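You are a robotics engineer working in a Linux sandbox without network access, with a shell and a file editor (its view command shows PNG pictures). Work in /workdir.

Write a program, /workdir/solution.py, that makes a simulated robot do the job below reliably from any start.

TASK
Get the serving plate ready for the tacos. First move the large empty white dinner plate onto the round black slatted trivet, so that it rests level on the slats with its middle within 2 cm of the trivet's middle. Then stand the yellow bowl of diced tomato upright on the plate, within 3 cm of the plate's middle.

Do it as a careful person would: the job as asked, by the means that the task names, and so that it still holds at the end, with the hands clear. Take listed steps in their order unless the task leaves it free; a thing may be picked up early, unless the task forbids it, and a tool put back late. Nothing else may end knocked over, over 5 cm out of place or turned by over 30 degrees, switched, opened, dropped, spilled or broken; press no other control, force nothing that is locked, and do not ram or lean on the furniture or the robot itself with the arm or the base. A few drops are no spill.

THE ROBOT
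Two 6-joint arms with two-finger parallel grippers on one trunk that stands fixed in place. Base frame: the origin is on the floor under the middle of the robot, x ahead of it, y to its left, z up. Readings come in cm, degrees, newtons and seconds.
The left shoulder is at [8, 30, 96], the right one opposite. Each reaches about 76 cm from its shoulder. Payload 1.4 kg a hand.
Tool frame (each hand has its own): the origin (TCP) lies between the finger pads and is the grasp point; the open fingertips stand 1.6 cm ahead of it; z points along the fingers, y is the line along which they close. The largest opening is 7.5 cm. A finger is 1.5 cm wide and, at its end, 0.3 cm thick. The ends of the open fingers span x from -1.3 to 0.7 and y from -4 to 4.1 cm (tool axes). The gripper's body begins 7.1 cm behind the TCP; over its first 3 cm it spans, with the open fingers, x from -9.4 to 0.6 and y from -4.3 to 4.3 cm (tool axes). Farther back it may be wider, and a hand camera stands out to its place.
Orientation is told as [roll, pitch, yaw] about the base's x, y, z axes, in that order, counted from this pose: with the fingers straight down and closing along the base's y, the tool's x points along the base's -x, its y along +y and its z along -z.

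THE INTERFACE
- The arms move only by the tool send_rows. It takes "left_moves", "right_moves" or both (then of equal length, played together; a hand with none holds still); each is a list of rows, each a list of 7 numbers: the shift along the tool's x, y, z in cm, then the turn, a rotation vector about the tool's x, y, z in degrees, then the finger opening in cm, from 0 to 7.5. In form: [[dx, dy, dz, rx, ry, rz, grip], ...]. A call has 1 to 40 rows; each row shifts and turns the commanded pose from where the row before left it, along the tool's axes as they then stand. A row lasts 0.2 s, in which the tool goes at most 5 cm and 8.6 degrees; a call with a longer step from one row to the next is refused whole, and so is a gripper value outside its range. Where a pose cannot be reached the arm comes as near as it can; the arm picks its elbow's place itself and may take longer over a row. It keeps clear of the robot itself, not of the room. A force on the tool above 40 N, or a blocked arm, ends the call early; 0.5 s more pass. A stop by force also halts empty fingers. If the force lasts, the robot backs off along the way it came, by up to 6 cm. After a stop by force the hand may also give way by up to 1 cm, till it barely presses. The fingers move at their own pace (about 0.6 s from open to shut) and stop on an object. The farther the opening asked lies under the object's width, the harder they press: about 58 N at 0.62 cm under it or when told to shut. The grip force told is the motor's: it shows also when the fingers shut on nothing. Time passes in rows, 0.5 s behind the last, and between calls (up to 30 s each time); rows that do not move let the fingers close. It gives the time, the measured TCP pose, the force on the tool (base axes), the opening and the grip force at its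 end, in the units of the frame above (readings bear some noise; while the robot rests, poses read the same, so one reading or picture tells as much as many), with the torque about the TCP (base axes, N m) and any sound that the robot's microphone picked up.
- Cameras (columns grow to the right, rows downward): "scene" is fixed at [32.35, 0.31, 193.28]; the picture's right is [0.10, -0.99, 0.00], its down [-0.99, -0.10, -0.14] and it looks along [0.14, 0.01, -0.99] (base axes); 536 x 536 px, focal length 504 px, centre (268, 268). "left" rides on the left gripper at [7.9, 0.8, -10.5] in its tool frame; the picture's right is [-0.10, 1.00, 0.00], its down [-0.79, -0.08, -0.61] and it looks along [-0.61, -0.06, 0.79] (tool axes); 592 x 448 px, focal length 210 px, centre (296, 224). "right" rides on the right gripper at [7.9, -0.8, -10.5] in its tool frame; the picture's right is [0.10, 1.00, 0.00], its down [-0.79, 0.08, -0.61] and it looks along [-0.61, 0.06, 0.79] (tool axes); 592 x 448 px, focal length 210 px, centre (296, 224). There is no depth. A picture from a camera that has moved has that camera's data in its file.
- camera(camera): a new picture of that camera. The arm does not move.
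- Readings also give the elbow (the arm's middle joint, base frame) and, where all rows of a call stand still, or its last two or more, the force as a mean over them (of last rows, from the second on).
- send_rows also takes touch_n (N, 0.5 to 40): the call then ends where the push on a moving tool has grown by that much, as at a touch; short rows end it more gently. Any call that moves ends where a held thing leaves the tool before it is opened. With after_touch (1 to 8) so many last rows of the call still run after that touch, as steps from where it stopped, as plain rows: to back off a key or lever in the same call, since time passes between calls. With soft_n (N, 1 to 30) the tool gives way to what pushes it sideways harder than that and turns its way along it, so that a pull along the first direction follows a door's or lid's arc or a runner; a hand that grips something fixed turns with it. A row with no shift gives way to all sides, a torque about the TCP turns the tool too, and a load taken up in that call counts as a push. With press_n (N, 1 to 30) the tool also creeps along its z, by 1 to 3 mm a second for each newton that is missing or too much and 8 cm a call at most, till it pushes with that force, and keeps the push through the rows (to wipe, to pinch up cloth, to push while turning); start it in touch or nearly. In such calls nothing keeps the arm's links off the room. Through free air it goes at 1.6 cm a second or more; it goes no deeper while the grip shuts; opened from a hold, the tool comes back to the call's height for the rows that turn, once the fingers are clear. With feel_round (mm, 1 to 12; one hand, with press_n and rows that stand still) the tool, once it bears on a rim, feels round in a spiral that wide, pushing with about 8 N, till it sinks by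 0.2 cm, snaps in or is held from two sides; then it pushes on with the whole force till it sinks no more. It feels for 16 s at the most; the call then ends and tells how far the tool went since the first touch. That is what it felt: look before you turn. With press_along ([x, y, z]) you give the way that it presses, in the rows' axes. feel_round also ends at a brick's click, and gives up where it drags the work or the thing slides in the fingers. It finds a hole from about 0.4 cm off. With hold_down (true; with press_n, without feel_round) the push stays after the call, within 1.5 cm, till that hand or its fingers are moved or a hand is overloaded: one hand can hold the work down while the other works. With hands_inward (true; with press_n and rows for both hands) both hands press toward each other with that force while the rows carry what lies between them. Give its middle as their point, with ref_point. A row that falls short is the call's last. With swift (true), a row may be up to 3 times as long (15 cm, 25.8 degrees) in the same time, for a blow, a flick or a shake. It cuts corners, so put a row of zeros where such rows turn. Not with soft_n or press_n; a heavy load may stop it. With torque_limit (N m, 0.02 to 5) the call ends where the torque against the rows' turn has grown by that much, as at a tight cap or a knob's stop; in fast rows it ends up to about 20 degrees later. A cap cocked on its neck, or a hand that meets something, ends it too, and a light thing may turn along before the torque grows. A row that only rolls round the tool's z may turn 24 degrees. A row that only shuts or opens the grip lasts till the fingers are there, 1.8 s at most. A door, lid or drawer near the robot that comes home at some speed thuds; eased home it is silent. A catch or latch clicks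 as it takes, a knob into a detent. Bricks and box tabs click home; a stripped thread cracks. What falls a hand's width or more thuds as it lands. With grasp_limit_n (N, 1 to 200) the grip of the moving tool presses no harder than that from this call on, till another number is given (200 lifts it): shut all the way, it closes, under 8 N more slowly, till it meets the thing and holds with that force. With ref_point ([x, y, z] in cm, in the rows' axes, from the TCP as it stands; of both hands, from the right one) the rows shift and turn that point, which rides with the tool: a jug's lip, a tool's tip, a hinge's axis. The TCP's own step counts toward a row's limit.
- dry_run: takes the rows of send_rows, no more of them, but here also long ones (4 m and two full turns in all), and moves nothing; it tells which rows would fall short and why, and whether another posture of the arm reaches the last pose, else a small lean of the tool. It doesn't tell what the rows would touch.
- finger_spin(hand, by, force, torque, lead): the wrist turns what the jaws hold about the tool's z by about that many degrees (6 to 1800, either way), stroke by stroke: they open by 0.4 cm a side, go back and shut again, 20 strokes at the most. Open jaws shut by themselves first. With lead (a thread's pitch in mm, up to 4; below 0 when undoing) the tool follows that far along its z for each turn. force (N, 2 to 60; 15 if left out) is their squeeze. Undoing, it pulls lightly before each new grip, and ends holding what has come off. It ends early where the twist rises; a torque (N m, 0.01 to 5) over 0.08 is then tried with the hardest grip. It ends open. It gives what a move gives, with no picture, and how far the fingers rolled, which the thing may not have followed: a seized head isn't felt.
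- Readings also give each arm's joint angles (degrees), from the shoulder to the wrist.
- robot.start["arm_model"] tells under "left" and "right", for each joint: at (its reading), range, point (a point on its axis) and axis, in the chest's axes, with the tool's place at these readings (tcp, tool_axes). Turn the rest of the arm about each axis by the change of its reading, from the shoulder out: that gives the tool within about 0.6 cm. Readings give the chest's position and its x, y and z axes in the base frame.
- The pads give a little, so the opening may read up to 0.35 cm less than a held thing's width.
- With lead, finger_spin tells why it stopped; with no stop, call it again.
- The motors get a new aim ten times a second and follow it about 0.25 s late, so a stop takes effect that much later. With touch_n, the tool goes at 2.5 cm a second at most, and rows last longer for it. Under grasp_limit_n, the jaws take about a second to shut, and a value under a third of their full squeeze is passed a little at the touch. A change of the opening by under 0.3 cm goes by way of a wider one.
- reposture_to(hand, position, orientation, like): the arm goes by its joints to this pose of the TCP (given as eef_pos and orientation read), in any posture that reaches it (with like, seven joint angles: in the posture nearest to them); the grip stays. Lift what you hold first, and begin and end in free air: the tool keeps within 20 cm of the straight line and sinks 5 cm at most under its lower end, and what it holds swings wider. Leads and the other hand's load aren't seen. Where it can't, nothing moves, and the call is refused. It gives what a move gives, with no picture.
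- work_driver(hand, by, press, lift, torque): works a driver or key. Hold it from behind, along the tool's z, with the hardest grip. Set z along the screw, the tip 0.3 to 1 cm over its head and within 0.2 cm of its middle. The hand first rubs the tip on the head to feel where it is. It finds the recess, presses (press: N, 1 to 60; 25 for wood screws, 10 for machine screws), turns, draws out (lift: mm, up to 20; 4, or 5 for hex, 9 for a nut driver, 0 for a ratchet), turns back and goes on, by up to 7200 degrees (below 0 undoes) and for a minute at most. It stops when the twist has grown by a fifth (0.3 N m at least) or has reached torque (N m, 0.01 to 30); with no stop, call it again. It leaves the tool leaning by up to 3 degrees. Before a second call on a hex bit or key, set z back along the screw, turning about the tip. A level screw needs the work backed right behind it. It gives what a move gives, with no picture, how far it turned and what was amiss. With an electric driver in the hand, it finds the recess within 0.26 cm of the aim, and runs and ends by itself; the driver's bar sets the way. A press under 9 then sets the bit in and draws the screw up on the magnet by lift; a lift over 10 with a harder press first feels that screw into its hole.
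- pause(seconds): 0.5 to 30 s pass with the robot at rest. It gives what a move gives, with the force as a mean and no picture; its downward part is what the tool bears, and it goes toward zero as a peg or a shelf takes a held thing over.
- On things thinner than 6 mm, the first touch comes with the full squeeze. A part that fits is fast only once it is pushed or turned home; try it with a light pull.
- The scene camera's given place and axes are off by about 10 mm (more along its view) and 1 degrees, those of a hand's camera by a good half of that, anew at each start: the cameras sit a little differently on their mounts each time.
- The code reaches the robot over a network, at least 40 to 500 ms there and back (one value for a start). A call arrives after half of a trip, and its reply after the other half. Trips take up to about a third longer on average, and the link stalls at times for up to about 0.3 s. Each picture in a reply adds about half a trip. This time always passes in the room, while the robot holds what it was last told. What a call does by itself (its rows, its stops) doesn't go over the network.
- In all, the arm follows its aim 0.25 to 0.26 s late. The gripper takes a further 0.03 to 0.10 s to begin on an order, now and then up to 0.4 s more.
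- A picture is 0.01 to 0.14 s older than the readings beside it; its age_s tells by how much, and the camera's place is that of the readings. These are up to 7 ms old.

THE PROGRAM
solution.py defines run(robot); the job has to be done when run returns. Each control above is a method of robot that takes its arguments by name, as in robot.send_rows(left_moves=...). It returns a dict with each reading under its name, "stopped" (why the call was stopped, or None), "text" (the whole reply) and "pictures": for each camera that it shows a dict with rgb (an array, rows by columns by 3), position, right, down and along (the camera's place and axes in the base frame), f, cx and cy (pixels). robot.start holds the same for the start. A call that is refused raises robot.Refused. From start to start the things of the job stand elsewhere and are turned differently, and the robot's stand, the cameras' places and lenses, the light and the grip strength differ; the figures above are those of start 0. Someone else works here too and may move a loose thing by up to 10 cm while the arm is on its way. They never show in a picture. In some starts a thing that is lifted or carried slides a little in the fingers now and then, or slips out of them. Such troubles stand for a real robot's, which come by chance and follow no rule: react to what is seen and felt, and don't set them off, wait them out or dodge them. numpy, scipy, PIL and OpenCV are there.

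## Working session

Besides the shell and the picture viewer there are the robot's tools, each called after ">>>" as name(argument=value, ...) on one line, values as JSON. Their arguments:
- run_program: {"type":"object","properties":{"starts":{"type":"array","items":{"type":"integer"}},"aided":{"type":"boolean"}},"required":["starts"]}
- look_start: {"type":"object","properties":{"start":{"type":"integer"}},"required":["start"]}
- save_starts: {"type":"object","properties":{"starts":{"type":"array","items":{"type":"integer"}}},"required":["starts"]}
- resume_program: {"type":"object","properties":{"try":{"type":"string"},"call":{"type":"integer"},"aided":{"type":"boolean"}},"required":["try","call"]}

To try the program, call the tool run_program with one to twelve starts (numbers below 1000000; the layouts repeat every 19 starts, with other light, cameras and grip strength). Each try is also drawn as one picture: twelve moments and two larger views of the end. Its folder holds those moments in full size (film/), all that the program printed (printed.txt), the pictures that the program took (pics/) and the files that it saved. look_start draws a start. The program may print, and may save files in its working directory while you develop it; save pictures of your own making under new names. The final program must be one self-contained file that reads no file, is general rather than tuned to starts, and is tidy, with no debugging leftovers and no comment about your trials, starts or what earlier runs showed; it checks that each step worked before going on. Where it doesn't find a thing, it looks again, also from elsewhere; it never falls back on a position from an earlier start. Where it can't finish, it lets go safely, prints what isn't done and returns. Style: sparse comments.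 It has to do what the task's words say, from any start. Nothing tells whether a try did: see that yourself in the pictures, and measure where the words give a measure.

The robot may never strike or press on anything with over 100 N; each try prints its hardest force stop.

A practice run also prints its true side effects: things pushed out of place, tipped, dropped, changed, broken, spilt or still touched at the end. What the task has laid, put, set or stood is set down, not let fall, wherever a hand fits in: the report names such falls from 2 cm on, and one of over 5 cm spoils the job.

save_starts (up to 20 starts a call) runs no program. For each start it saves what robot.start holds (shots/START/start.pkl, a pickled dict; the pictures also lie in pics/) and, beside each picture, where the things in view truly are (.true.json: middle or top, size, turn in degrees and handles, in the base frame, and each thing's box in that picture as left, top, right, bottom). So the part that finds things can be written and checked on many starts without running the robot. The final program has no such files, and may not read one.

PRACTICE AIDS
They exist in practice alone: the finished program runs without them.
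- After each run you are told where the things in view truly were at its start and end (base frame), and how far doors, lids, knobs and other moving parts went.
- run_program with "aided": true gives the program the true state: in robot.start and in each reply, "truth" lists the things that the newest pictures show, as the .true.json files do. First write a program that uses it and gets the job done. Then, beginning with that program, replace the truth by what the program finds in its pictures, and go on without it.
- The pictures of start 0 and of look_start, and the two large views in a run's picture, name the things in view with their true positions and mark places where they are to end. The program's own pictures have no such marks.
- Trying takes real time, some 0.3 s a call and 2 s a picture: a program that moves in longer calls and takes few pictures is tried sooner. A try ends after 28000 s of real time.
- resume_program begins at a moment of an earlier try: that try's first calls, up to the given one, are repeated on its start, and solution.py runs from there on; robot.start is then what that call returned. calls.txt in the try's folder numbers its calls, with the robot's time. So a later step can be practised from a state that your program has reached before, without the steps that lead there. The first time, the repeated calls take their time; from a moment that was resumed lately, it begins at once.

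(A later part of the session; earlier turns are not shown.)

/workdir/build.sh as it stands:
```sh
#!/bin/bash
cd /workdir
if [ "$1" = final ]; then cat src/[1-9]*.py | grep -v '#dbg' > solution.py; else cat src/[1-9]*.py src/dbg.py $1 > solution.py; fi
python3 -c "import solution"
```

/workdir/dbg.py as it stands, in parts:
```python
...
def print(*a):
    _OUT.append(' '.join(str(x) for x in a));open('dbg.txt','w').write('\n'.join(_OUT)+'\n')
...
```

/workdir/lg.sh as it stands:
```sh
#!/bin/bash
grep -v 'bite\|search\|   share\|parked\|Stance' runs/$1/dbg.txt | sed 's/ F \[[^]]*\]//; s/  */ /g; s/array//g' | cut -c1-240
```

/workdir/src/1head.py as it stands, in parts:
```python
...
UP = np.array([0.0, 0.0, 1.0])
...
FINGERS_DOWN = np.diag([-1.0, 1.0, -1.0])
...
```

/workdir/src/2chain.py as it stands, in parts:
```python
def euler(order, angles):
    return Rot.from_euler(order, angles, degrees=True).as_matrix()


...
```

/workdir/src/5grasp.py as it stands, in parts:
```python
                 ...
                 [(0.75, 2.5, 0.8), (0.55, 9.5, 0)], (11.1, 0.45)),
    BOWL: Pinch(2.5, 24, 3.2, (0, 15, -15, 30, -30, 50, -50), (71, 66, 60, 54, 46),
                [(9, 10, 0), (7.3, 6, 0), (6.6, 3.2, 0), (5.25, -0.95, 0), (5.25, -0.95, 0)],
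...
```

>>> run_program(starts=[2,5,12,13,14,18,19,20,21,22,23,24], aided=true)

```text
start 2: the program ran to its end; ended at 87 s after 63 calls; force stops 0; side effects: none; picture: runs/020_start2/film.png
truly, at the start (base frame, cm): dinner plate middle [52.3, -35.3, 91.2], turned 73.0 degrees; trivet middle [47.5, -2.0, 90.8], turned 124.0 degrees; tomato bowl middle [46.1, 18.7, 92.6], turned 140.0 degrees; packet drawer middle [59.6, -38.9, 74.2], slid to 0.0 (shut 0.0, open 34.0); utensil drawer middle [59.6, 45.6, 74.2], slid to 0.0 (shut 0.0, open 34.0); linen drawer middle [59.6, 3.4, 74.2], slid to 0.0 (shut 0.0, open 34.0)
truly, at the end (base frame, cm): dinner plate middle [48.1, -2.0, 92.8], turned 115.0 degrees; tomato bowl middle [49.3, -1.7, 94.7], turned 114.0 degrees
truly, parts that move: packet drawer slides from 0 (shut) to 340 (open) mm: 0 at the start, 0 to 0 on the way, 0 at the end; utensil drawer slides from 0 (shut) to 340 (open) mm: 0 at the start, 0 to 0 on the way, 0 at the end; linen drawer slides from 0 (shut) to 340 (open) mm: 0 at the start, 0 to 0 on the way, 0 at the end; lid release button slides from 0 (shut) to 4 (open) mm: -0 at the start, -0 to -0 on the way, -0 at the end; cook button slides from 0 (shut) to 2 (open) mm: -0 at the start, -0 to -0 on the way, -0 at the end
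Done: the plate is on the trivet and the bowl stands on the plate.

start 5: the program ran to its end; ended at 91 s after 65 calls; force stops 0; side effects: none; picture: runs/020_start5/film.png
truly, at the start (base frame, cm): dinner plate middle [55.2, -27.7, 91.2], turned -2.0 degrees; trivet middle [55.2, 4.5, 90.8], turned 104.0 degrees; tomato bowl middle [55.4, 26.2, 92.6], turned -180.0 degrees; utensil drawer middle [64.6, 50.6, 74.2], slid to 0.0 (shut 0.0, open 34.0); linen drawer middle [64.6, 8.4, 74.2], slid to 0.0 (shut 0.0, open 34.0); packet drawer middle [64.6, -33.9, 74.2], slid to 0.0 (shut 0.0, open 34.0); small bowl middle [77.0, 54.5, 92.0], turned -90.0 degrees
truly, at the end (base frame, cm): dinner plate middle [55.3, 4.1, 92.8], turned 25.0 degrees; tomato bowl middle [55.1, 4.2, 94.7], turned 131.0 degrees
truly, parts that move: utensil drawer slides from 0 (shut) to 340 (open) mm: 0 at the start, 0 to 0 on the way, 0 at the end; linen drawer slides from 0 (shut) to 340 (open) mm: 0 at the start, 0 to 0 on the way, 0 at the end; packet drawer slides from 0 (shut) to 340 (open) mm: 0 at the start, 0 to 0 on the way, 0 at the end; lid release button slides from 0 (shut) to 4 (open) mm: -0 at the start, -0 to -0 on the way, -0 at the end; cook button slides from 0 (shut) to 2 (open) mm: -0 at the start, -0 to -0 on the way, -0 at the end; warm button slides from 0 (shut) to 2 (open) mm: -0 at the start, -0 to -0 on the way, -0 at the end
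Done: the plate is on the trivet and the bowl stands on the plate.

start 12: the program ran to its end; ended at 115 s after 83 calls; force stops 0; side effects: none; picture: runs/020_start12/film.png
truly, at the start (base frame, cm): dinner plate middle [49.1, -39.7, 91.2], turned -89.0 degrees; trivet middle [42.9, 5.5, 90.8], turned -91.0 degrees; tomato bowl middle [54.9, 30.1, 92.6], turned 76.0 degrees; utensil drawer middle [54.6, 45.6, 74.2], slid to 0.0 (shut 0.0, open 34.0); packet drawer middle [54.6, -38.9, 74.2], slid to 0.0 (shut 0.0, open 34.0); linen drawer middle [54.6, 3.4, 74.2], slid to 0.0 (shut 0.0, open 34.0); small bowl middle [67.0, 49.5, 92.0], turned -90.0 degrees
truly, at the end (base frame, cm): dinner plate middle [43.7, 5.3, 92.8], turned -33.0 degrees; tomato bowl middle [45.0, 5.7, 94.7], turned 44.0 degrees; packet drawer middle [54.6, -38.9, 74.2], slid to 0.0 (shut 0.0, open 34.0); utensil drawer middle [54.6, 45.6, 74.2], slid to 0.0 (shut 0.0, open 34.0); black air fryer plug middle [64.0, -58.8, 106.2], turned -180.0 degrees
truly, parts that move: utensil drawer slides from 0 (shut) to 340 (open) mm: 0 at the start, 0 to 0 on the way, 0 at the end; packet drawer slides from 0 (shut) to 340 (open) mm: 0 at the start, 0 to 0 on the way, 0 at the end; linen drawer slides from 0 (shut) to 340 (open) mm: 0 at the start, 0 to 0 on the way, 0 at the end; lid release button slides from 0 (shut) to 4 (open) mm: -0 at the start, -0 to -0 on the way, -0 at the end
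Setback: stopped in row 8 (left hand): the held thing left the tool; the commanded pose is now the measured one
Done: the plate is on the trivet and the bowl stands on the plate.

start 13: the program ran to its end; ended at 120 s after 65 calls; force stops 0; side effects: none; picture: runs/020_start13/film.png
truly, at the start (base frame, cm): dinner plate middle [50.0, -38.6, 91.2], turned 94.0 degrees; trivet middle [45.1, -3.1, 90.8], turned -80.0 degrees; tomato bowl middle [56.2, 15.2, 92.6], turned 26.0 degrees; packet drawer middle [54.6, -38.9, 74.2], slid to 0.0 (shut 0.0, open 34.0); utensil drawer middle [54.6, 45.6, 74.2], slid to 0.0 (shut 0.0, open 34.0); linen drawer middle [54.6, 3.4, 74.2], slid to 0.0 (shut 0.0, open 34.0); small bowl middle [67.0, 49.5, 92.0], turned -90.0 degrees
truly, at the end (base frame, cm): dinner plate middle [45.1, -3.7, 92.8], turned 139.0 degrees; tomato bowl middle [44.9, -3.6, 94.7], turned -9.0 degrees; packet drawer middle [54.6, -38.9, 74.2], slid to 0.0 (shut 0.0, open 34.0); black air fryer plug middle [64.0, -58.8, 106.2], turned -180.0 degrees; small bowl middle [67.0, 49.5, 92.0], turned -90.0 degrees
truly, parts that move: packet drawer slides from 0 (shut) to 340 (open) mm: 0 at the start, 0 to 0 on the way, 0 at the end; utensil drawer slides from 0 (shut) to 340 (open) mm: 0 at the start, 0 to 0 on the way, 0 at the end; linen drawer slides from 0 (shut) to 340 (open) mm: 0 at the start, 0 to 0 on the way, 0 at the end; lid release button slides from 0 (shut) to 4 (open) mm: -0 at the start, -0 to -0 on the way, -0 at the end; cook button slides from 0 (shut) to 2 (open) mm: -0 at the start, -0 to -0 on the way, -0 at the end; warm button slides from 0 (shut) to 2 (open) mm: -0 at the start, -0 to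 -0 on the way, -0 at the end
Done: the plate is on the trivet and the bowl stands on the plate.

start 14: the program ran to its end; ended at 95 s after 68 calls; force stops 0; side effects: none; picture: runs/020_start14/film.png
truly, at the start (base frame, cm): dinner plate middle [47.8, -28.7, 91.2], turned 171.0 degrees; trivet middle [49.1, 3.7, 90.8], turned 39.0 degrees; tomato bowl middle [52.7, 34.2, 92.6], turned -144.0 degrees; black air fryer plug middle [64.0, -48.8, 106.2], turned -180.0 degrees; cooking spoon middle [75.5, -21.5, 91.5], turned 68.0 degrees; packet drawer middle [54.6, -28.9, 74.2], slid to 0.0 (shut 0.0, open 34.0); linen drawer middle [54.6, 13.4, 74.2], slid to 0.0 (shut 0.0, open 34.0); utensil drawer middle [54.6, 55.6, 74.2], slid to 0.0 (shut 0.0, open 34.0)
truly, at the end (base frame, cm): dinner plate middle [48.6, 3.6, 92.8], turned -153.0 degrees; tomato bowl middle [48.5, 3.7, 94.7], turned 171.0 degrees; black air fryer plug middle [64.0, -48.8, 106.2], turned -180.0 degrees; packet drawer middle [54.6, -28.9, 74.2], slid to 0.0 (shut 0.0, open 34.0); utensil drawer middle [54.6, 55.6, 74.2], slid to 0.0 (shut 0.0, open 34.0); linen drawer middle [54.6, 13.4, 74.2], slid to 0.0 (shut 0.0, open 34.0)
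truly, parts that move: packet drawer slides from 0 (shut) to 340 (open) mm: 0 at the start, 0 to 0 on the way, 0 at the end; linen drawer slides from 0 (shut) to 340 (open) mm: 0 at the start, 0 to 0 on the way, 0 at the end; utensil drawer slides from 0 (shut) to 340 (open) mm: 0 at the start, 0 to 0 on the way, 0 at the end; cook button slides from 0 (shut) to 2 (open) mm: -0 at the start, -0 to -0 on the way, -0 at the end; lid release button slides from 0 (shut) to 4 (open) mm: -0 at the start, -0 to -0 on the way, -0 at the end; warm button slides from 0 (shut) to 2 (open) mm: -0 at the start, -0 to -0 on the way, -0 at the end
Done: the plate is on the trivet and the bowl stands on the plate.

start 18: the program ran to its end; ended at 95 s after 65 calls; force stops 0; side effects: none; picture: runs/020_start18/film.png
truly, at the start (base frame, cm): dinner plate middle [52.6, -31.1, 91.2], turned 3.0 degrees; trivet middle [51.2, -1.6, 90.8], turned -59.0 degrees; tomato bowl middle [53.3, 25.7, 92.6], turned 64.0 degrees; packet drawer middle [59.6, -33.9, 74.2], slid to 0.0 (shut 0.0, open 34.0); utensil drawer middle [59.6, 50.6, 74.2], slid to 0.0 (shut 0.0, open 34.0); linen drawer middle [59.6, 8.4, 74.2], slid to 0.0 (shut 0.0, open 34.0)
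truly, at the end (base frame, cm): dinner plate middle [51.3, -1.7, 92.8], turned 35.0 degrees; tomato bowl middle [51.0, -1.8, 94.7], turned 19.0 degrees; packet drawer middle [59.6, -33.9, 74.2], slid to 0.0 (shut 0.0, open 34.0)
truly, parts that move: packet drawer slides from 0 (shut) to 340 (open) mm: 0 at the start, 0 to 0 on the way, 0 at the end; utensil drawer slides from 0 (shut) to 340 (open) mm: 0 at the start, 0 to 0 on the way, 0 at the end; linen drawer slides from 0 (shut) to 340 (open) mm: 0 at the start, 0 to 0 on the way, 0 at the end; lid release button slides from 0 (shut) to 4 (open) mm: -0 at the start, -0 to -0 on the way, -0 at the end; cook button slides from 0 (shut) to 2 (open) mm: -0 at the start, -0 to -0 on the way, -0 at the end; warm button slides from 0 (shut) to 2 (open) mm: -0 at the start, -0 to -0 on the way, -0 at the end
Done: the plate is on the trivet and the bowl stands on the plate.

start 19: the program ran to its end; ended at 98 s after 64 calls; force stops 0; side effects: none; picture: runs/020_start19/film.png
truly, at the start (base frame, cm): dinner plate middle [52.1, -25.7, 91.2], turned 10.0 degrees; trivet middle [49.3, 6.3, 90.8], turned -169.0 degrees; tomato bowl middle [64.2, 26.3, 92.6], turned 43.0 degrees; packet drawer middle [59.6, -33.9, 74.2], slid to 0.0 (shut 0.0, open 34.0); utensil drawer middle [59.6, 50.6, 74.2], slid to 0.0 (shut 0.0, open 34.0); linen drawer middle [59.6, 8.4, 74.2], slid to 0.0 (shut 0.0, open 34.0)
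truly, at the end (base frame, cm): dinner plate middle [49.8, 6.2, 92.8], turned 44.0 degrees; trivet middle [49.3, 6.3, 90.8], turned -169.0 degrees; tomato bowl middle [50.6, 5.5, 94.7], turned 0.0 degrees
truly, parts that move: packet drawer slides from 0 (shut) to 340 (open) mm: 0 at the start, 0 to 0 on the way, 0 at the end; utensil drawer slides from 0 (shut) to 340 (open) mm: 0 at the start, 0 to 0 on the way, 0 at the end; linen drawer slides from 0 (shut) to 340 (open) mm: 0 at the start, 0 to 0 on the way, 0 at the end; lid release button slides from 0 (shut) to 4 (open) mm: -0 at the start, -0 to -0 on the way, -0 at the end
Setback: the bowl does not sit firmly in the fingers
Done: the plate is on the trivet and the bowl stands on the plate.

start 20: the program ran to its end; ended at 156 s after 83 calls; force stops 0; side effects: none; picture: runs/020_start20/film.png
truly, at the start (base frame, cm): dinner plate middle [52.3, -28.8, 91.2], turned 14.0 degrees; trivet middle [49.9, 7.9, 90.8], turned 71.0 degrees; tomato bowl middle [51.3, 30.1, 92.6], turned 29.0 degrees; packet drawer middle [59.6, -28.9, 74.2], slid to 0.0 (shut 0.0, open 34.0); linen drawer middle [59.6, 13.4, 74.2], slid to 0.0 (shut 0.0, open 34.0); utensil drawer middle [59.6, 55.6, 74.2], slid to 0.0 (shut 0.0, open 34.0)
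truly, at the end (base frame, cm): dinner plate middle [50.6, 7.6, 92.8], turned 49.0 degrees; trivet middle [49.9, 7.9, 90.8], turned 71.0 degrees; tomato bowl middle [52.1, 7.9, 94.7], turned -12.0 degrees; packet drawer middle [59.6, -28.9, 74.2], slid to 0.0 (shut 0.0, open 34.0); black air fryer plug middle [69.0, -48.8, 106.2], turned -180.0 degrees
truly, parts that move: packet drawer slides from 0 (shut) to 340 (open) mm: 0 at the start, 0 to 0 on the way, 0 at the end; linen drawer slides from 0 (shut) to 340 (open) mm: 0 at the start, 0 to 0 on the way, 0 at the end; utensil drawer slides from 0 (shut) to 340 (open) mm: 0 at the start, 0 to 0 on the way, 0 at the end; lid release button slides from 0 (shut) to 4 (open) mm: -0 at the start, -0 to -0 on the way, -0 at the end; cook button slides from 0 (shut) to 2 (open) mm: -0 at the start, -0 to -0 on the way, -0 at the end
Setback: stopped in row 9 (left hand): the held thing left the tool; the commanded pose is now the measured one
Done: the plate is on the trivet and the bowl stands on the plate.

start 21: the program ran to its end; ended at 96 s after 63 calls; force stops 0; side effects: none; picture: runs/020_start21/film.png
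truly, at the start (base frame, cm): dinner plate middle [52.3, -35.3, 91.2], turned 73.0 degrees; trivet middle [47.5, -2.0, 90.8], turned 124.0 degrees; tomato bowl middle [46.1, 18.7, 92.6], turned 140.0 degrees; packet drawer middle [59.6, -38.9, 74.2], slid to 0.0 (shut 0.0, open 34.0); utensil drawer middle [59.6, 45.6, 74.2], slid to 0.0 (shut 0.0, open 34.0); linen drawer middle [59.6, 3.4, 74.2], slid to 0.0 (shut 0.0, open 34.0)
truly, at the end (base frame, cm): dinner plate middle [47.9, -2.1, 92.8], turned 113.0 degrees; tomato bowl middle [48.8, -2.1, 94.7], turned 115.0 degrees; packet drawer middle [59.6, -38.9, 74.2], slid to 0.0 (shut 0.0, open 34.0)
truly, parts that move: packet drawer slides from 0 (shut) to 340 (open) mm: 0 at the start, 0 to 0 on the way, 0 at the end; utensil drawer slides from 0 (shut) to 340 (open) mm: 0 at the start, 0 to 0 on the way, 0 at the end; linen drawer slides from 0 (shut) to 340 (open) mm: 0 at the start, 0 to 0 on the way, 0 at the end; lid release button slides from 0 (shut) to 4 (open) mm: -0 at the start, -0 to -0 on the way, -0 at the end; cook button slides from 0 (shut) to 2 (open) mm: -0 at the start, -0 to -0 on the way, -0 at the end
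Done: the plate is on the trivet and the bowl stands on the plate.

start 22: the program ran to its end; ended at 105 s after 65 calls; force stops 0; side effects: none; picture: runs/020_start22/film.png
truly, at the start (base frame, cm): dinner plate middle [51.2, -31.9, 91.2], turned 94.0 degrees; trivet middle [55.1, 3.7, 90.8], turned 130.0 degrees; tomato bowl middle [52.8, 30.7, 92.6], turned 137.0 degrees; packet drawer middle [59.6, -33.9, 74.2], slid to 0.0 (shut 0.0, open 34.0); utensil drawer middle [59.6, 50.6, 74.2], slid to 0.0 (shut 0.0, open 34.0); linen drawer middle [59.6, 8.4, 74.2], slid to 0.0 (shut 0.0, open 34.0)
truly, at the end (base frame, cm): dinner plate middle [55.2, 3.4, 92.8], turned 129.0 degrees; tomato bowl middle [55.2, 3.4, 94.7], turned 94.0 degrees; packet drawer middle [59.6, -33.9, 74.2], slid to 0.0 (shut 0.0, open 34.0)
truly, parts that move: packet drawer slides from 0 (shut) to 340 (open) mm: 0 at the start, 0 to 0 on the way, 0 at the end; utensil drawer slides from 0 (shut) to 340 (open) mm: 0 at the start, 0 to 0 on the way, 0 at the end; linen drawer slides from 0 (shut) to 340 (open) mm: 0 at the start, 0 to 0 on the way, 0 at the end; cook button slides from 0 (shut) to 2 (open) mm: -0 at the start, -0 to -0 on the way, -0 at the end; lid release button slides from 0 (shut) to 4 (open) mm: -0 at the start, -0 to -0 on the way, -0 at the end; warm button slides from 0 (shut) to 2 (open) mm: -0 at the start, -0 to -0 on the way, -0 at the end
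Done: the plate is on the trivet and the bowl stands on the plate.

start 23: the program ran to its end; ended at 93 s after 63 calls; force stops 0; side effects: none; picture: runs/020_start23/film.png
truly, at the start (base frame, cm): dinner plate middle [47.0, -34.1, 91.2], turned -84.0 degrees; trivet middle [43.2, -1.5, 90.8], turned 132.0 degrees; tomato bowl middle [50.8, 26.3, 92.6], turned -102.0 degrees; utensil drawer middle [54.6, 45.6, 74.2], slid to 0.0 (shut 0.0, open 34.0); black air fryer plug middle [64.0, -58.8, 106.2], turned -180.0 degrees; small bowl middle [67.0, 49.5, 92.0], turned -90.0 degrees; packet drawer middle [54.6, -38.9, 74.2], slid to 0.0 (shut 0.0, open 34.0)
truly, at the end (base frame, cm): dinner plate middle [43.7, -1.4, 92.8], turned -41.0 degrees; tomato bowl middle [45.0, -1.4, 94.7], turned -143.0 degrees; packet drawer middle [54.6, -38.9, 74.2], slid to 0.0 (shut 0.0, open 34.0)
truly, parts that move: utensil drawer slides from 0 (shut) to 340 (open) mm: 0 at the start, 0 to 0 on the way, 0 at the end; packet drawer slides from 0 (shut) to 340 (open) mm: 0 at the start, 0 to 0 on the way, 0 at the end; linen drawer slides from 0 (shut) to 340 (open) mm: 0 at the start, 0 to 0 on the way, 0 at the end; lid release button slides from 0 (shut) to 4 (open) mm: -0 at the start, -0 to -0 on the way, -0 at the end; cook button slides from 0 (shut) to 2 (open) mm: -0 at the start, -0 to -0 on the way, -0 at the end; warm button slides from 0 (shut) to 2 (open) mm: -0 at the start, -0 to -0 on the way, -0 at the end
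Done: the plate is on the trivet and the bowl stands on the plate.

start 24: the program ran to its end; ended at 91 s after 64 calls; force stops 0; side effects: none; picture: runs/020_start24/film.png
truly, at the start (base frame, cm): dinner plate middle [55.2, -27.7, 91.2], turned -2.0 degrees; trivet middle [55.2, 4.5, 90.8], turned 104.0 degrees; tomato bowl middle [55.4, 26.2, 92.6], turned -180.0 degrees; utensil drawer middle [64.6, 50.6, 74.2], slid to 0.0 (shut 0.0, open 34.0); linen drawer middle [64.6, 8.4, 74.2], slid to 0.0 (shut 0.0, open 34.0); packet drawer middle [64.6, -33.9, 74.2], slid to 0.0 (shut 0.0, open 34.0); small bowl middle [77.0, 54.5, 92.0], turned -90.0 degrees
truly, at the end (base frame, cm): dinner plate middle [55.2, 4.7, 92.8], turned 30.0 degrees; tomato bowl middle [54.7, 4.4, 94.7], turned 151.0 degrees
truly, parts that move: utensil drawer slides from 0 (shut) to 340 (open) mm: 0 at the start, 0 to 0 on the way, 0 at the end; linen drawer slides from 0 (shut) to 340 (open) mm: 0 at the start, 0 to 0 on the way, 0 at the end; packet drawer slides from 0 (shut) to 340 (open) mm: 0 at the start, 0 to 0 on the way, 0 at the end; lid release button slides from 0 (shut) to 4 (open) mm: -0 at the start, -0 to -0 on the way, -0 at the end; cook button slides from 0 (shut) to 2 (open) mm: -0 at the start, -0 to -0 on the way, -0 at the end
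Done: the plate is on the trivet and the bowl stands on the plate.
```

```bash
cd /workdir; sed -i "s/cut -c1-240/cut -c1-215/" lg.sh; for s in 2 12 19 20; do echo == $s; ./lg.sh 020_start$s | sed -n '/route bowl/,$p' | grep -v 'view\|plate share' | head -13; done; for d in runs/020_*; do echo $d $(grep bite $d/dbg.txt | awk '{print $4}') $(grep -c LOOSE $d/dbg.txt); done
```

```text
== 2
 51.4 p17 route bowl 2.18 left None
 63.5 p21 shut [41.17 20.4 94.2 ] lag [-0.07 -0.24 -0.12] p 70.9 w 0.67
 65.5 p22 inspect [41.22 20.66 95.49] lag [ 0.95 -0.41 1.81] p 71.6 w 0.67 share 0.63 moved [-0.27 -0.6 0.18] n [-3.58 0.5 ] miss [-0.1 0.4 0.56] err [0.03 0.2 0.04] ('B', [46.0, 18.5, 93.9], 3)
 68.8 p24 inspect [ 41.43 21.26 100.21] lag [ 0.78 -0.35 1.07] p 74.8 w 0.67 share 0.63 moved [-0. -0.03 -0.03] n [-0.48 -0.81] miss [-0.08 -0.29 0.07] err [ 0.09 0.08 -0.06] ('B', [46.2, 19.2, 98.4], 0)
 73.2 p25 inspect [ 45.59 1.98 100.13] lag [ 0.58 -0.75 1.16] p 69.4 w 0.67 share 0.67 moved [0.01 0.02 0.03] n [-4.74 3.32] miss [-0.28 -0.35 -0.4 ] err [-0.19 0.01 0.18] ('B', [49.6, -1.5, 98.6], 5)
 75.0 p26 inspect [45.55 1.96 98.34] lag [ 0.53 -0.8 1.41] p 69.9 w 0.67 share 0.69 moved [-0. 0.02 -0.02] n [-4.33 2.91] miss [-0.3 -0.4 -0.06] err [-0.14 -0.01 0.22] ('B', [49.5, -1.5, 96.7], 4)
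 76.7 p27 inspect [45.45 1.87 97.57] lag [ 0.64 -0.78 1.44] p 70.1 w 0.67 share 0.69 moved [ 0.01 -0.03 -0.02] n [-4.23 2.8 ] miss [-0.21 -0.31 -0.01] err [-0.13 -0.04 0.21] ('B', [49.4, -1.6, 95.9], 4)
 78.9 p27 landed [45.31 1.84 96.52] lag [-0.04 -0.26 -0.35] p 70.3 w 0.67
 82.8 p28 after [ 43.83 2.98 102.29] lag [-0.23 -0.21 0.83] p 71.0 w 3.22 share 0.63 [ 0.01 0.1 -0.05] tilt 0.3 ('P', [48.1, -2.0, 92.8], 0) ('T', [47.5, -2.0, 90.8], 0) ('B', [49.3, -1.7, 94.7], 0)
 86.6 p29 survey (('T', [47.5, -2.0, 90.8], 0), ([ 1.21, 0.26, -0.05])) (('P', [48.1, -2.0, 92.8], 0), ([ 1.07, 0.2 , -0.1 ])) (('B', [49.3, -1.7, 94.7], 0), ([ 1.06, 0.22, -0.02]))
== 12
 52.0 p17 route bowl 1.54 left None
 62.1 p20 settle [-0.06 0.27 -0.61]
 66.0 p21 shut [49.79 29.92 94.22] lag [ 0.04 0.16 -0.17] p 70.7 w 0.56
 68.0 p22 inspect [49.78 29.87 95.75] lag [1.01 0.18 1.72] p 71.0 w 0.56 share 0.62 moved [-0.17 -0.73 0.2 ] n [-2.39 -1.79] miss [-0.01 0.66 0.2 ] err [ 0.06 -0.17 0.07] ('B', [54.8, 29.3, 94.2], 3)
 70.1 p23 inspect [48.08 26.21 95.84] lag [ 0.65 -0.05 1.48] p 73.7 w 0.56 share 0.65 moved [-0.13 -0.05 0.21] n [ 1.96 -1.87] miss [ 0.02 -0.13 0.12] err [ 0.01 -0.22 0.35] ('B', [53.0, 25.3, 94.0], 0)
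 73.3 p24 STOP [ 48.85 25.97 100.23] lag [-0. 0.2 0.66] p 68.8 w 0.0 ['clock: 73.3', "left joints allow a turn about the tool's z of: [30.0, -210.0]", 'stopped in row 8 (left hand): the held thing left the tool; the
 73.3 p24 SETBACK stopped in row 8 (left hand): the held thing left the tool; the commanded pose is now the measured one
 80.2 p25 survey (('T', [42.9, 5.5, 90.8], 0), ([ 1.48, 1.6 , -0.05])) (('P', [43.7, 5.3, 92.8], 0), ([ 1.64, 1.64, -0.1 ])) (('B', [53.7, 25.8, 92.6], 0), ([ 1.49, 1.59, -0.07]))
 80.2 p25 route bowl 1.54 left None
 92.0 p29 shut [48.56 26.56 94.27] lag [ 0.06 -0.35 -0.12] p 70.6 w 0.64
 94.0 p30 inspect [48.45 27. 95.7 ] lag [ 1.14 -0.35 1.84] p 71.4 w 0.64 share 0.63 moved [-0.17 -0.58 0.1 ] n [-2.02 -0.14] miss [0.13 0.17 0.48] err [0.01 0.08 0.09] ('B', [53.5, 25.9, 94.0], 2)
 97.1 p32 inspect [ 48.44 27.57 100.24] lag [ 1.13 -0.31 1.24] p 73.0 w 0.64 share 0.62 moved [ 0.02 -0.04 -0.02] n [-0.46 -0.23] miss [ 0.24 -0.36 0.01] err [ 0.14 -0.1 0.06] ('B', [53.4, 26.6, 98.4], 1)
101.5 p33 inspect [ 41.08 8.93 100.12] lag [ 0.69 -0.84 1.33] p 73.3 w 0.6 share 0.68 moved [ 0.11 -0.04 -0.14] n [-1.67 -0.8 ] miss [-0.35 -0.58 0.3 ] err [ 0.2 -0.29 0.18] ('B', [45.2, 6.1, 98.0], 2)
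== 19
 56.0 p17 route bowl 1.84 left None
 64.8 p19 settle [ 0.15 0.16 -0.71]
 68.3 p20 settle [ 0.13 0.21 -0.66]
 72.4 p21 shut [58.59 27.38 93.59] lag [ 0.22 0.12 -0.17] p 66.0 w 0.53
 75.2 p22 inspect [58.72 27.43 95.12] lag [0.92 0. 1.68] p 65.5 w 0.43 share 0.69 moved [ 0.24 -0.42 -1.11] n [-5.2 -3.9] miss [-0.38 0.04 0.98] err [-0.6 0.77 -0.37] ('B', [64.7, 26.0, 93.2], 8)
 77.0 p23 inspect [58.41 27.43 95.55] lag [1.02 0.41 2.31] p 65.6 w 0.47 share 0.69 moved [0.1 0.09 0.08] n [-5.01 -0.1 ] miss [-0.15 0.33 0.48] err [-0.51 1.11 -0.35] ('B', [64.4, 25.7, 93.7], 8)
 79.4 p24 inspect [56.9 25.84 97.18] lag [ 0.99 -0.11 0.91] p 69.5 w 0.47 share 0.71 moved [-0.04 -0.09 -0.05] n [-1.08 -0.75] miss [-0.04 -0.09 -0.71] err [-0.48 0.93 -0.34] ('B', [62.8, 24.0, 94.9], 4)
 82.9 p26 inspect [ 56.82 25.75 101.02] lag [0.98 0.08 0.98] p 69.5 w 0.47 share 0.69 moved [0.03 0.07 0.01] n [-1.24 -0.5 ] miss [-0. -0.04 -0.65] err [-0.34 0.9 -0.4 ] ('B', [62.6, 24.0, 98.8], 4)
 87.5 p27 inspect [ 46.26 9.95 100.04] lag [ 0.96 -0.25 1.8 ] p 71.0 w 0.37 share 0.67 moved [ 0.1 -0.02 -0.33] n [-1.84 1.01] miss [-0.13 0.23 0.8 ] err [-0.12 1.4 -0.55] ('B', [51.2, 5.7, 97.5], 2)
 87.5 p27 SETBACK the bowl does not sit firmly in the fingers
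 90.7 p27 landed [46.41 10.45 97.41] lag [ 0.48 0.04 -0.51] p 73.3 w 0.37
 98.1 p28 survey (('T', [49.3, 6.3, 90.8], 0), ([-0.36, 1.33, -0.05])) (('P', [49.8, 6.2, 92.8], 0), ([-0.41, 1.19, -0.1 ])) (('B', [50.6, 5.5, 94.7], 0), ([-0.39, 1.08, -0.02]))
== 20
 71.3 p18 route bowl 1.54 left None
 89.7 p22 shut [45.86 30.74 94.85] lag [-0.07 0.02 -0.17] p 70.3 w 0.68
 92.1 p23 inspect [45.84 30.73 96.38] lag [1.05 0.16 1.61] p 71.1 w 0.68 share 0.62 moved [-0.13 -0.63 0.04] n [-3.06 -0.46] miss [-0.07 0.67 0.36] err [-0.24 0.65 0.64] ('B', [51.2, 29.5, 94.1], 3)
 97.4 p24 STOP [ 46.64 31.39 101.61] lag [0.17 0.14 0.43] p 71.2 w 0.0 ['clock: 97.4', "left joints allow a turn about the tool's z of: [30.0, -210.0]", 'stopped in row 9 (left hand): the held thing left the tool; t
 97.4 p24 SETBACK stopped in row 9 (left hand): the held thing left the tool; the commanded pose is now the measured one
105.4 p25 survey (('T', [49.9, 7.9, 90.8], 0), ([-0.29, -2.58, -0.05])) (('P', [50.6, 7.6, 92.8], 0), ([-0.25, -2.48, -0.1 ])) (('B', [51.2, 30.1, 92.6], 0), ([-0.22, -2.99, -0.07]))
105.4 p25 route bowl 1.54 left None
115.1 p27 settle [-0.26 -0.33 -0.46]
123.5 p29 shut [45.75 31.05 94.69] lag [-0.01 -0.4 -0.05] p 70.7 w 0.57
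125.9 p30 inspect [46. 31.3 96.26] lag [ 0.75 -0.08 1.69] p 70.9 w 0.57 share 0.61 moved [-0.18 -0.8 0.17] n [-2.83 -1.99] miss [-0.29 0.37 0.29] err [-0.24 0.65 0.57] ('B', [51.3, 30.0, 94.2], 3)
130.9 p32 inspect [ 46. 32.15 100.51] lag [ 0.75 -0.18 1.3 ] p 73.0 w 0.57 share 0.62 moved [ 0.02 -0.02 -0.01] n [-0.44 -0.43] miss [-0.14 -0.36 0.13] err [0.02 0.72 0.53] ('B', [51.1, 30.8, 98.3], 0)
136.3 p33 inspect [ 47.89 12.37 100.95] lag [ 0.34 -0.76 1.01] p 72.5 w 0.49 share 0.63 moved [ 0.55 0.28 -0.84] n [-3.92 -3.02] miss [-1.39 -1.1 0.47] err [-0.21 -0.2 0.67] ('B', [52.8, 9.8, 97.8], 4)
139.7 p34 inspect [ 47.57 10.67 100.68] lag [ 0.35 -0.8 0.64] p 72.7 w 0.49 share 0.66 moved [ 0.02 0.03 -0.01] n [-0.92 0.11] miss [-0.57 -0.55 -0.71] err [-0.13 -0.22 0.71] ('B', [52.4, 8.1, 97.4], 0)
runs/020_start12 3.85 3.78 3.81 3.94 4.03 4.11 2.58 3.00 2.46 2.43 2.19 2.15 2.11 0
runs/020_start13 3.76 3.69 3.63 3.71 3.69 3.72 2.83 3.36 2.92 2.86 2.86 0
runs/020_start14 3.99 3.97 3.97 4.06 4.06 4.08 2.45 2.46 2.28 2.28 2.24 2.24 2.19 0
runs/020_start18 3.92 4.00 3.92 3.81 4.07 4.29 2.43 2.23 2.66 2.33 2.18 2.11 0
runs/020_start19 3.92 3.88 3.89 4.02 3.89 3.78 1.51 1.52 1.50 1.47 0.90 0
runs/020_start2 3.92 4.03 4.04 4.23 4.08 4.03 2.35 2.34 2.36 2.34 2.30 0
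runs/020_start20 3.88 3.94 3.77 3.61 3.55 3.47 3.33 2.33 2.53 2.53 1.55 1.55 1.40 0
runs/020_start21 3.89 3.88 3.90 3.89 3.91 3.91 2.58 2.61 2.65 2.46 2.42 0
runs/020_start22 3.97 4.13 4.18 4.29 4.34 4.39 2.76 2.70 2.69 2.32 2.22 2.20 0
runs/020_start23 4.11 4.25 4.33 4.54 4.65 4.65 2.45 2.31 2.35 2.30 2.28 2.27 0
runs/020_start24 3.94 3.92 3.99 4.25 4.16 4.18 2.16 2.10 2.08 2.09 2.00 0
runs/020_start5 4.01 4.18 3.96 4.14 4.20 4.21 2.32 2.25 2.30 2.32 2.28 0
```

```bash
cd /workdir; cat > t1.py <<'E'
def run(robot):
    R=euler("xyz",robot.start["left_orientation"])@FINGERS_DOWN
    d=R.T@UP*0.55
    def show(r,n=1):
        print(r['clock'],r['left_eef_pos'],r['left_grip_width'],r['left_finger_force'],r['stopped'])
        o=[]
        for i in range(n):
            c=robot.camera(camera='left')
            o+=[(t['centre'][2],t['tilt']) for t in c['truth'] if t['name']=='tomato bowl']
        print('   ',o)
    for k in range(2): show(robot.send_rows(left_moves=[[*map(float,d),0,0,0,0]]*2,grasp_limit_n=45),8 if k==0 else 1)
E
./build.sh t1.py
```

```text
(no output)
```

>>> resume_program(try="014_start2", call=49, aided=true)

```text
start 2: the program ran to its end; ended at 67 s after 11 calls; force stops 0; side effects: tomato bowl is still touched; picture: runs/021_start2/film.png
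truly, at the start (base frame, cm): dinner plate middle [52.3, -35.3, 91.2], turned 73.0 degrees; trivet middle [47.5, -2.0, 90.8], turned 124.0 degrees; tomato bowl middle [46.1, 18.7, 92.6], turned 140.0 degrees; packet drawer middle [59.6, -38.9, 74.2], slid to 0.0 (shut 0.0, open 34.0); utensil drawer middle [59.6, 45.6, 74.2], slid to 0.0 (shut 0.0, open 34.0); linen drawer middle [59.6, 3.4, 74.2], slid to 0.0 (shut 0.0, open 34.0)
truly, at the end (base frame, cm): dinner plate middle [48.0, -1.9, 92.8], turned 113.0 degrees; tomato bowl middle [46.2, 18.2, 95.5], turned 131.0 degrees; linen drawer middle [59.6, 3.4, 74.2], slid to 0.0 (shut 0.0, open 34.0); lid release button middle [83.5, 8.0, 102.8], slid to -0.0 (shut 0.0, open 0.4)
truly, parts that move: packet drawer slides from 0 (shut) to 340 (open) mm: 0 at the start, 0 to 0 on the way, 0 at the end; utensil drawer slides from 0 (shut) to 340 (open) mm: 0 at the start, 0 to 0 on the way, 0 at the end; linen drawer slides from 0 (shut) to 340 (open) mm: 0 at the start, 0 to 0 on the way, 0 at the end; lid release button slides from 0 (shut) to 4 (open) mm: -0 at the start, -0 to -0 on the way, -0 at the end
64.9 [41.39, 20.23, 96.62] 1.26 6.2 None
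    [(93.3, 15), (93.3, 15), (94.5, 0), (94.5, 2), (94.6, 2), (94.6, 2), (94.6, 2), (94.6, 2)]
66.8 [41.18, 20.2, 97.63] 0.55 42.4 None
    [(95.5, 2)]
```

```bash
cd /workdir; sed -i 's/Pinch(2.5, 24, 3.2,/Pinch(2.5, 36, 3.2,/' src/5grasp.py; ./build.sh; cat > sm.sh <<'E'
#!/bin/bash
for d in $(ls -d runs/$1_* | sort -V); do echo $(basename $d) bite $(grep bite $d/dbg.txt | awk '{printf "%.1f ",$4}') L$(grep -c LOOSE $d/dbg.txt) land$(grep -c 'landing miss' $d/dbg.txt) $(grep ' after ' $d/dbg.txt | grep -o 'tilt [0-9.]*') true $(grep survey $d/dbg.txt | tail -1 | grep -o '\], [0-9]*)' | tr -dc '0-9 \n'); done
E
chmod +x sm.sh
```

```text
(no output)
```

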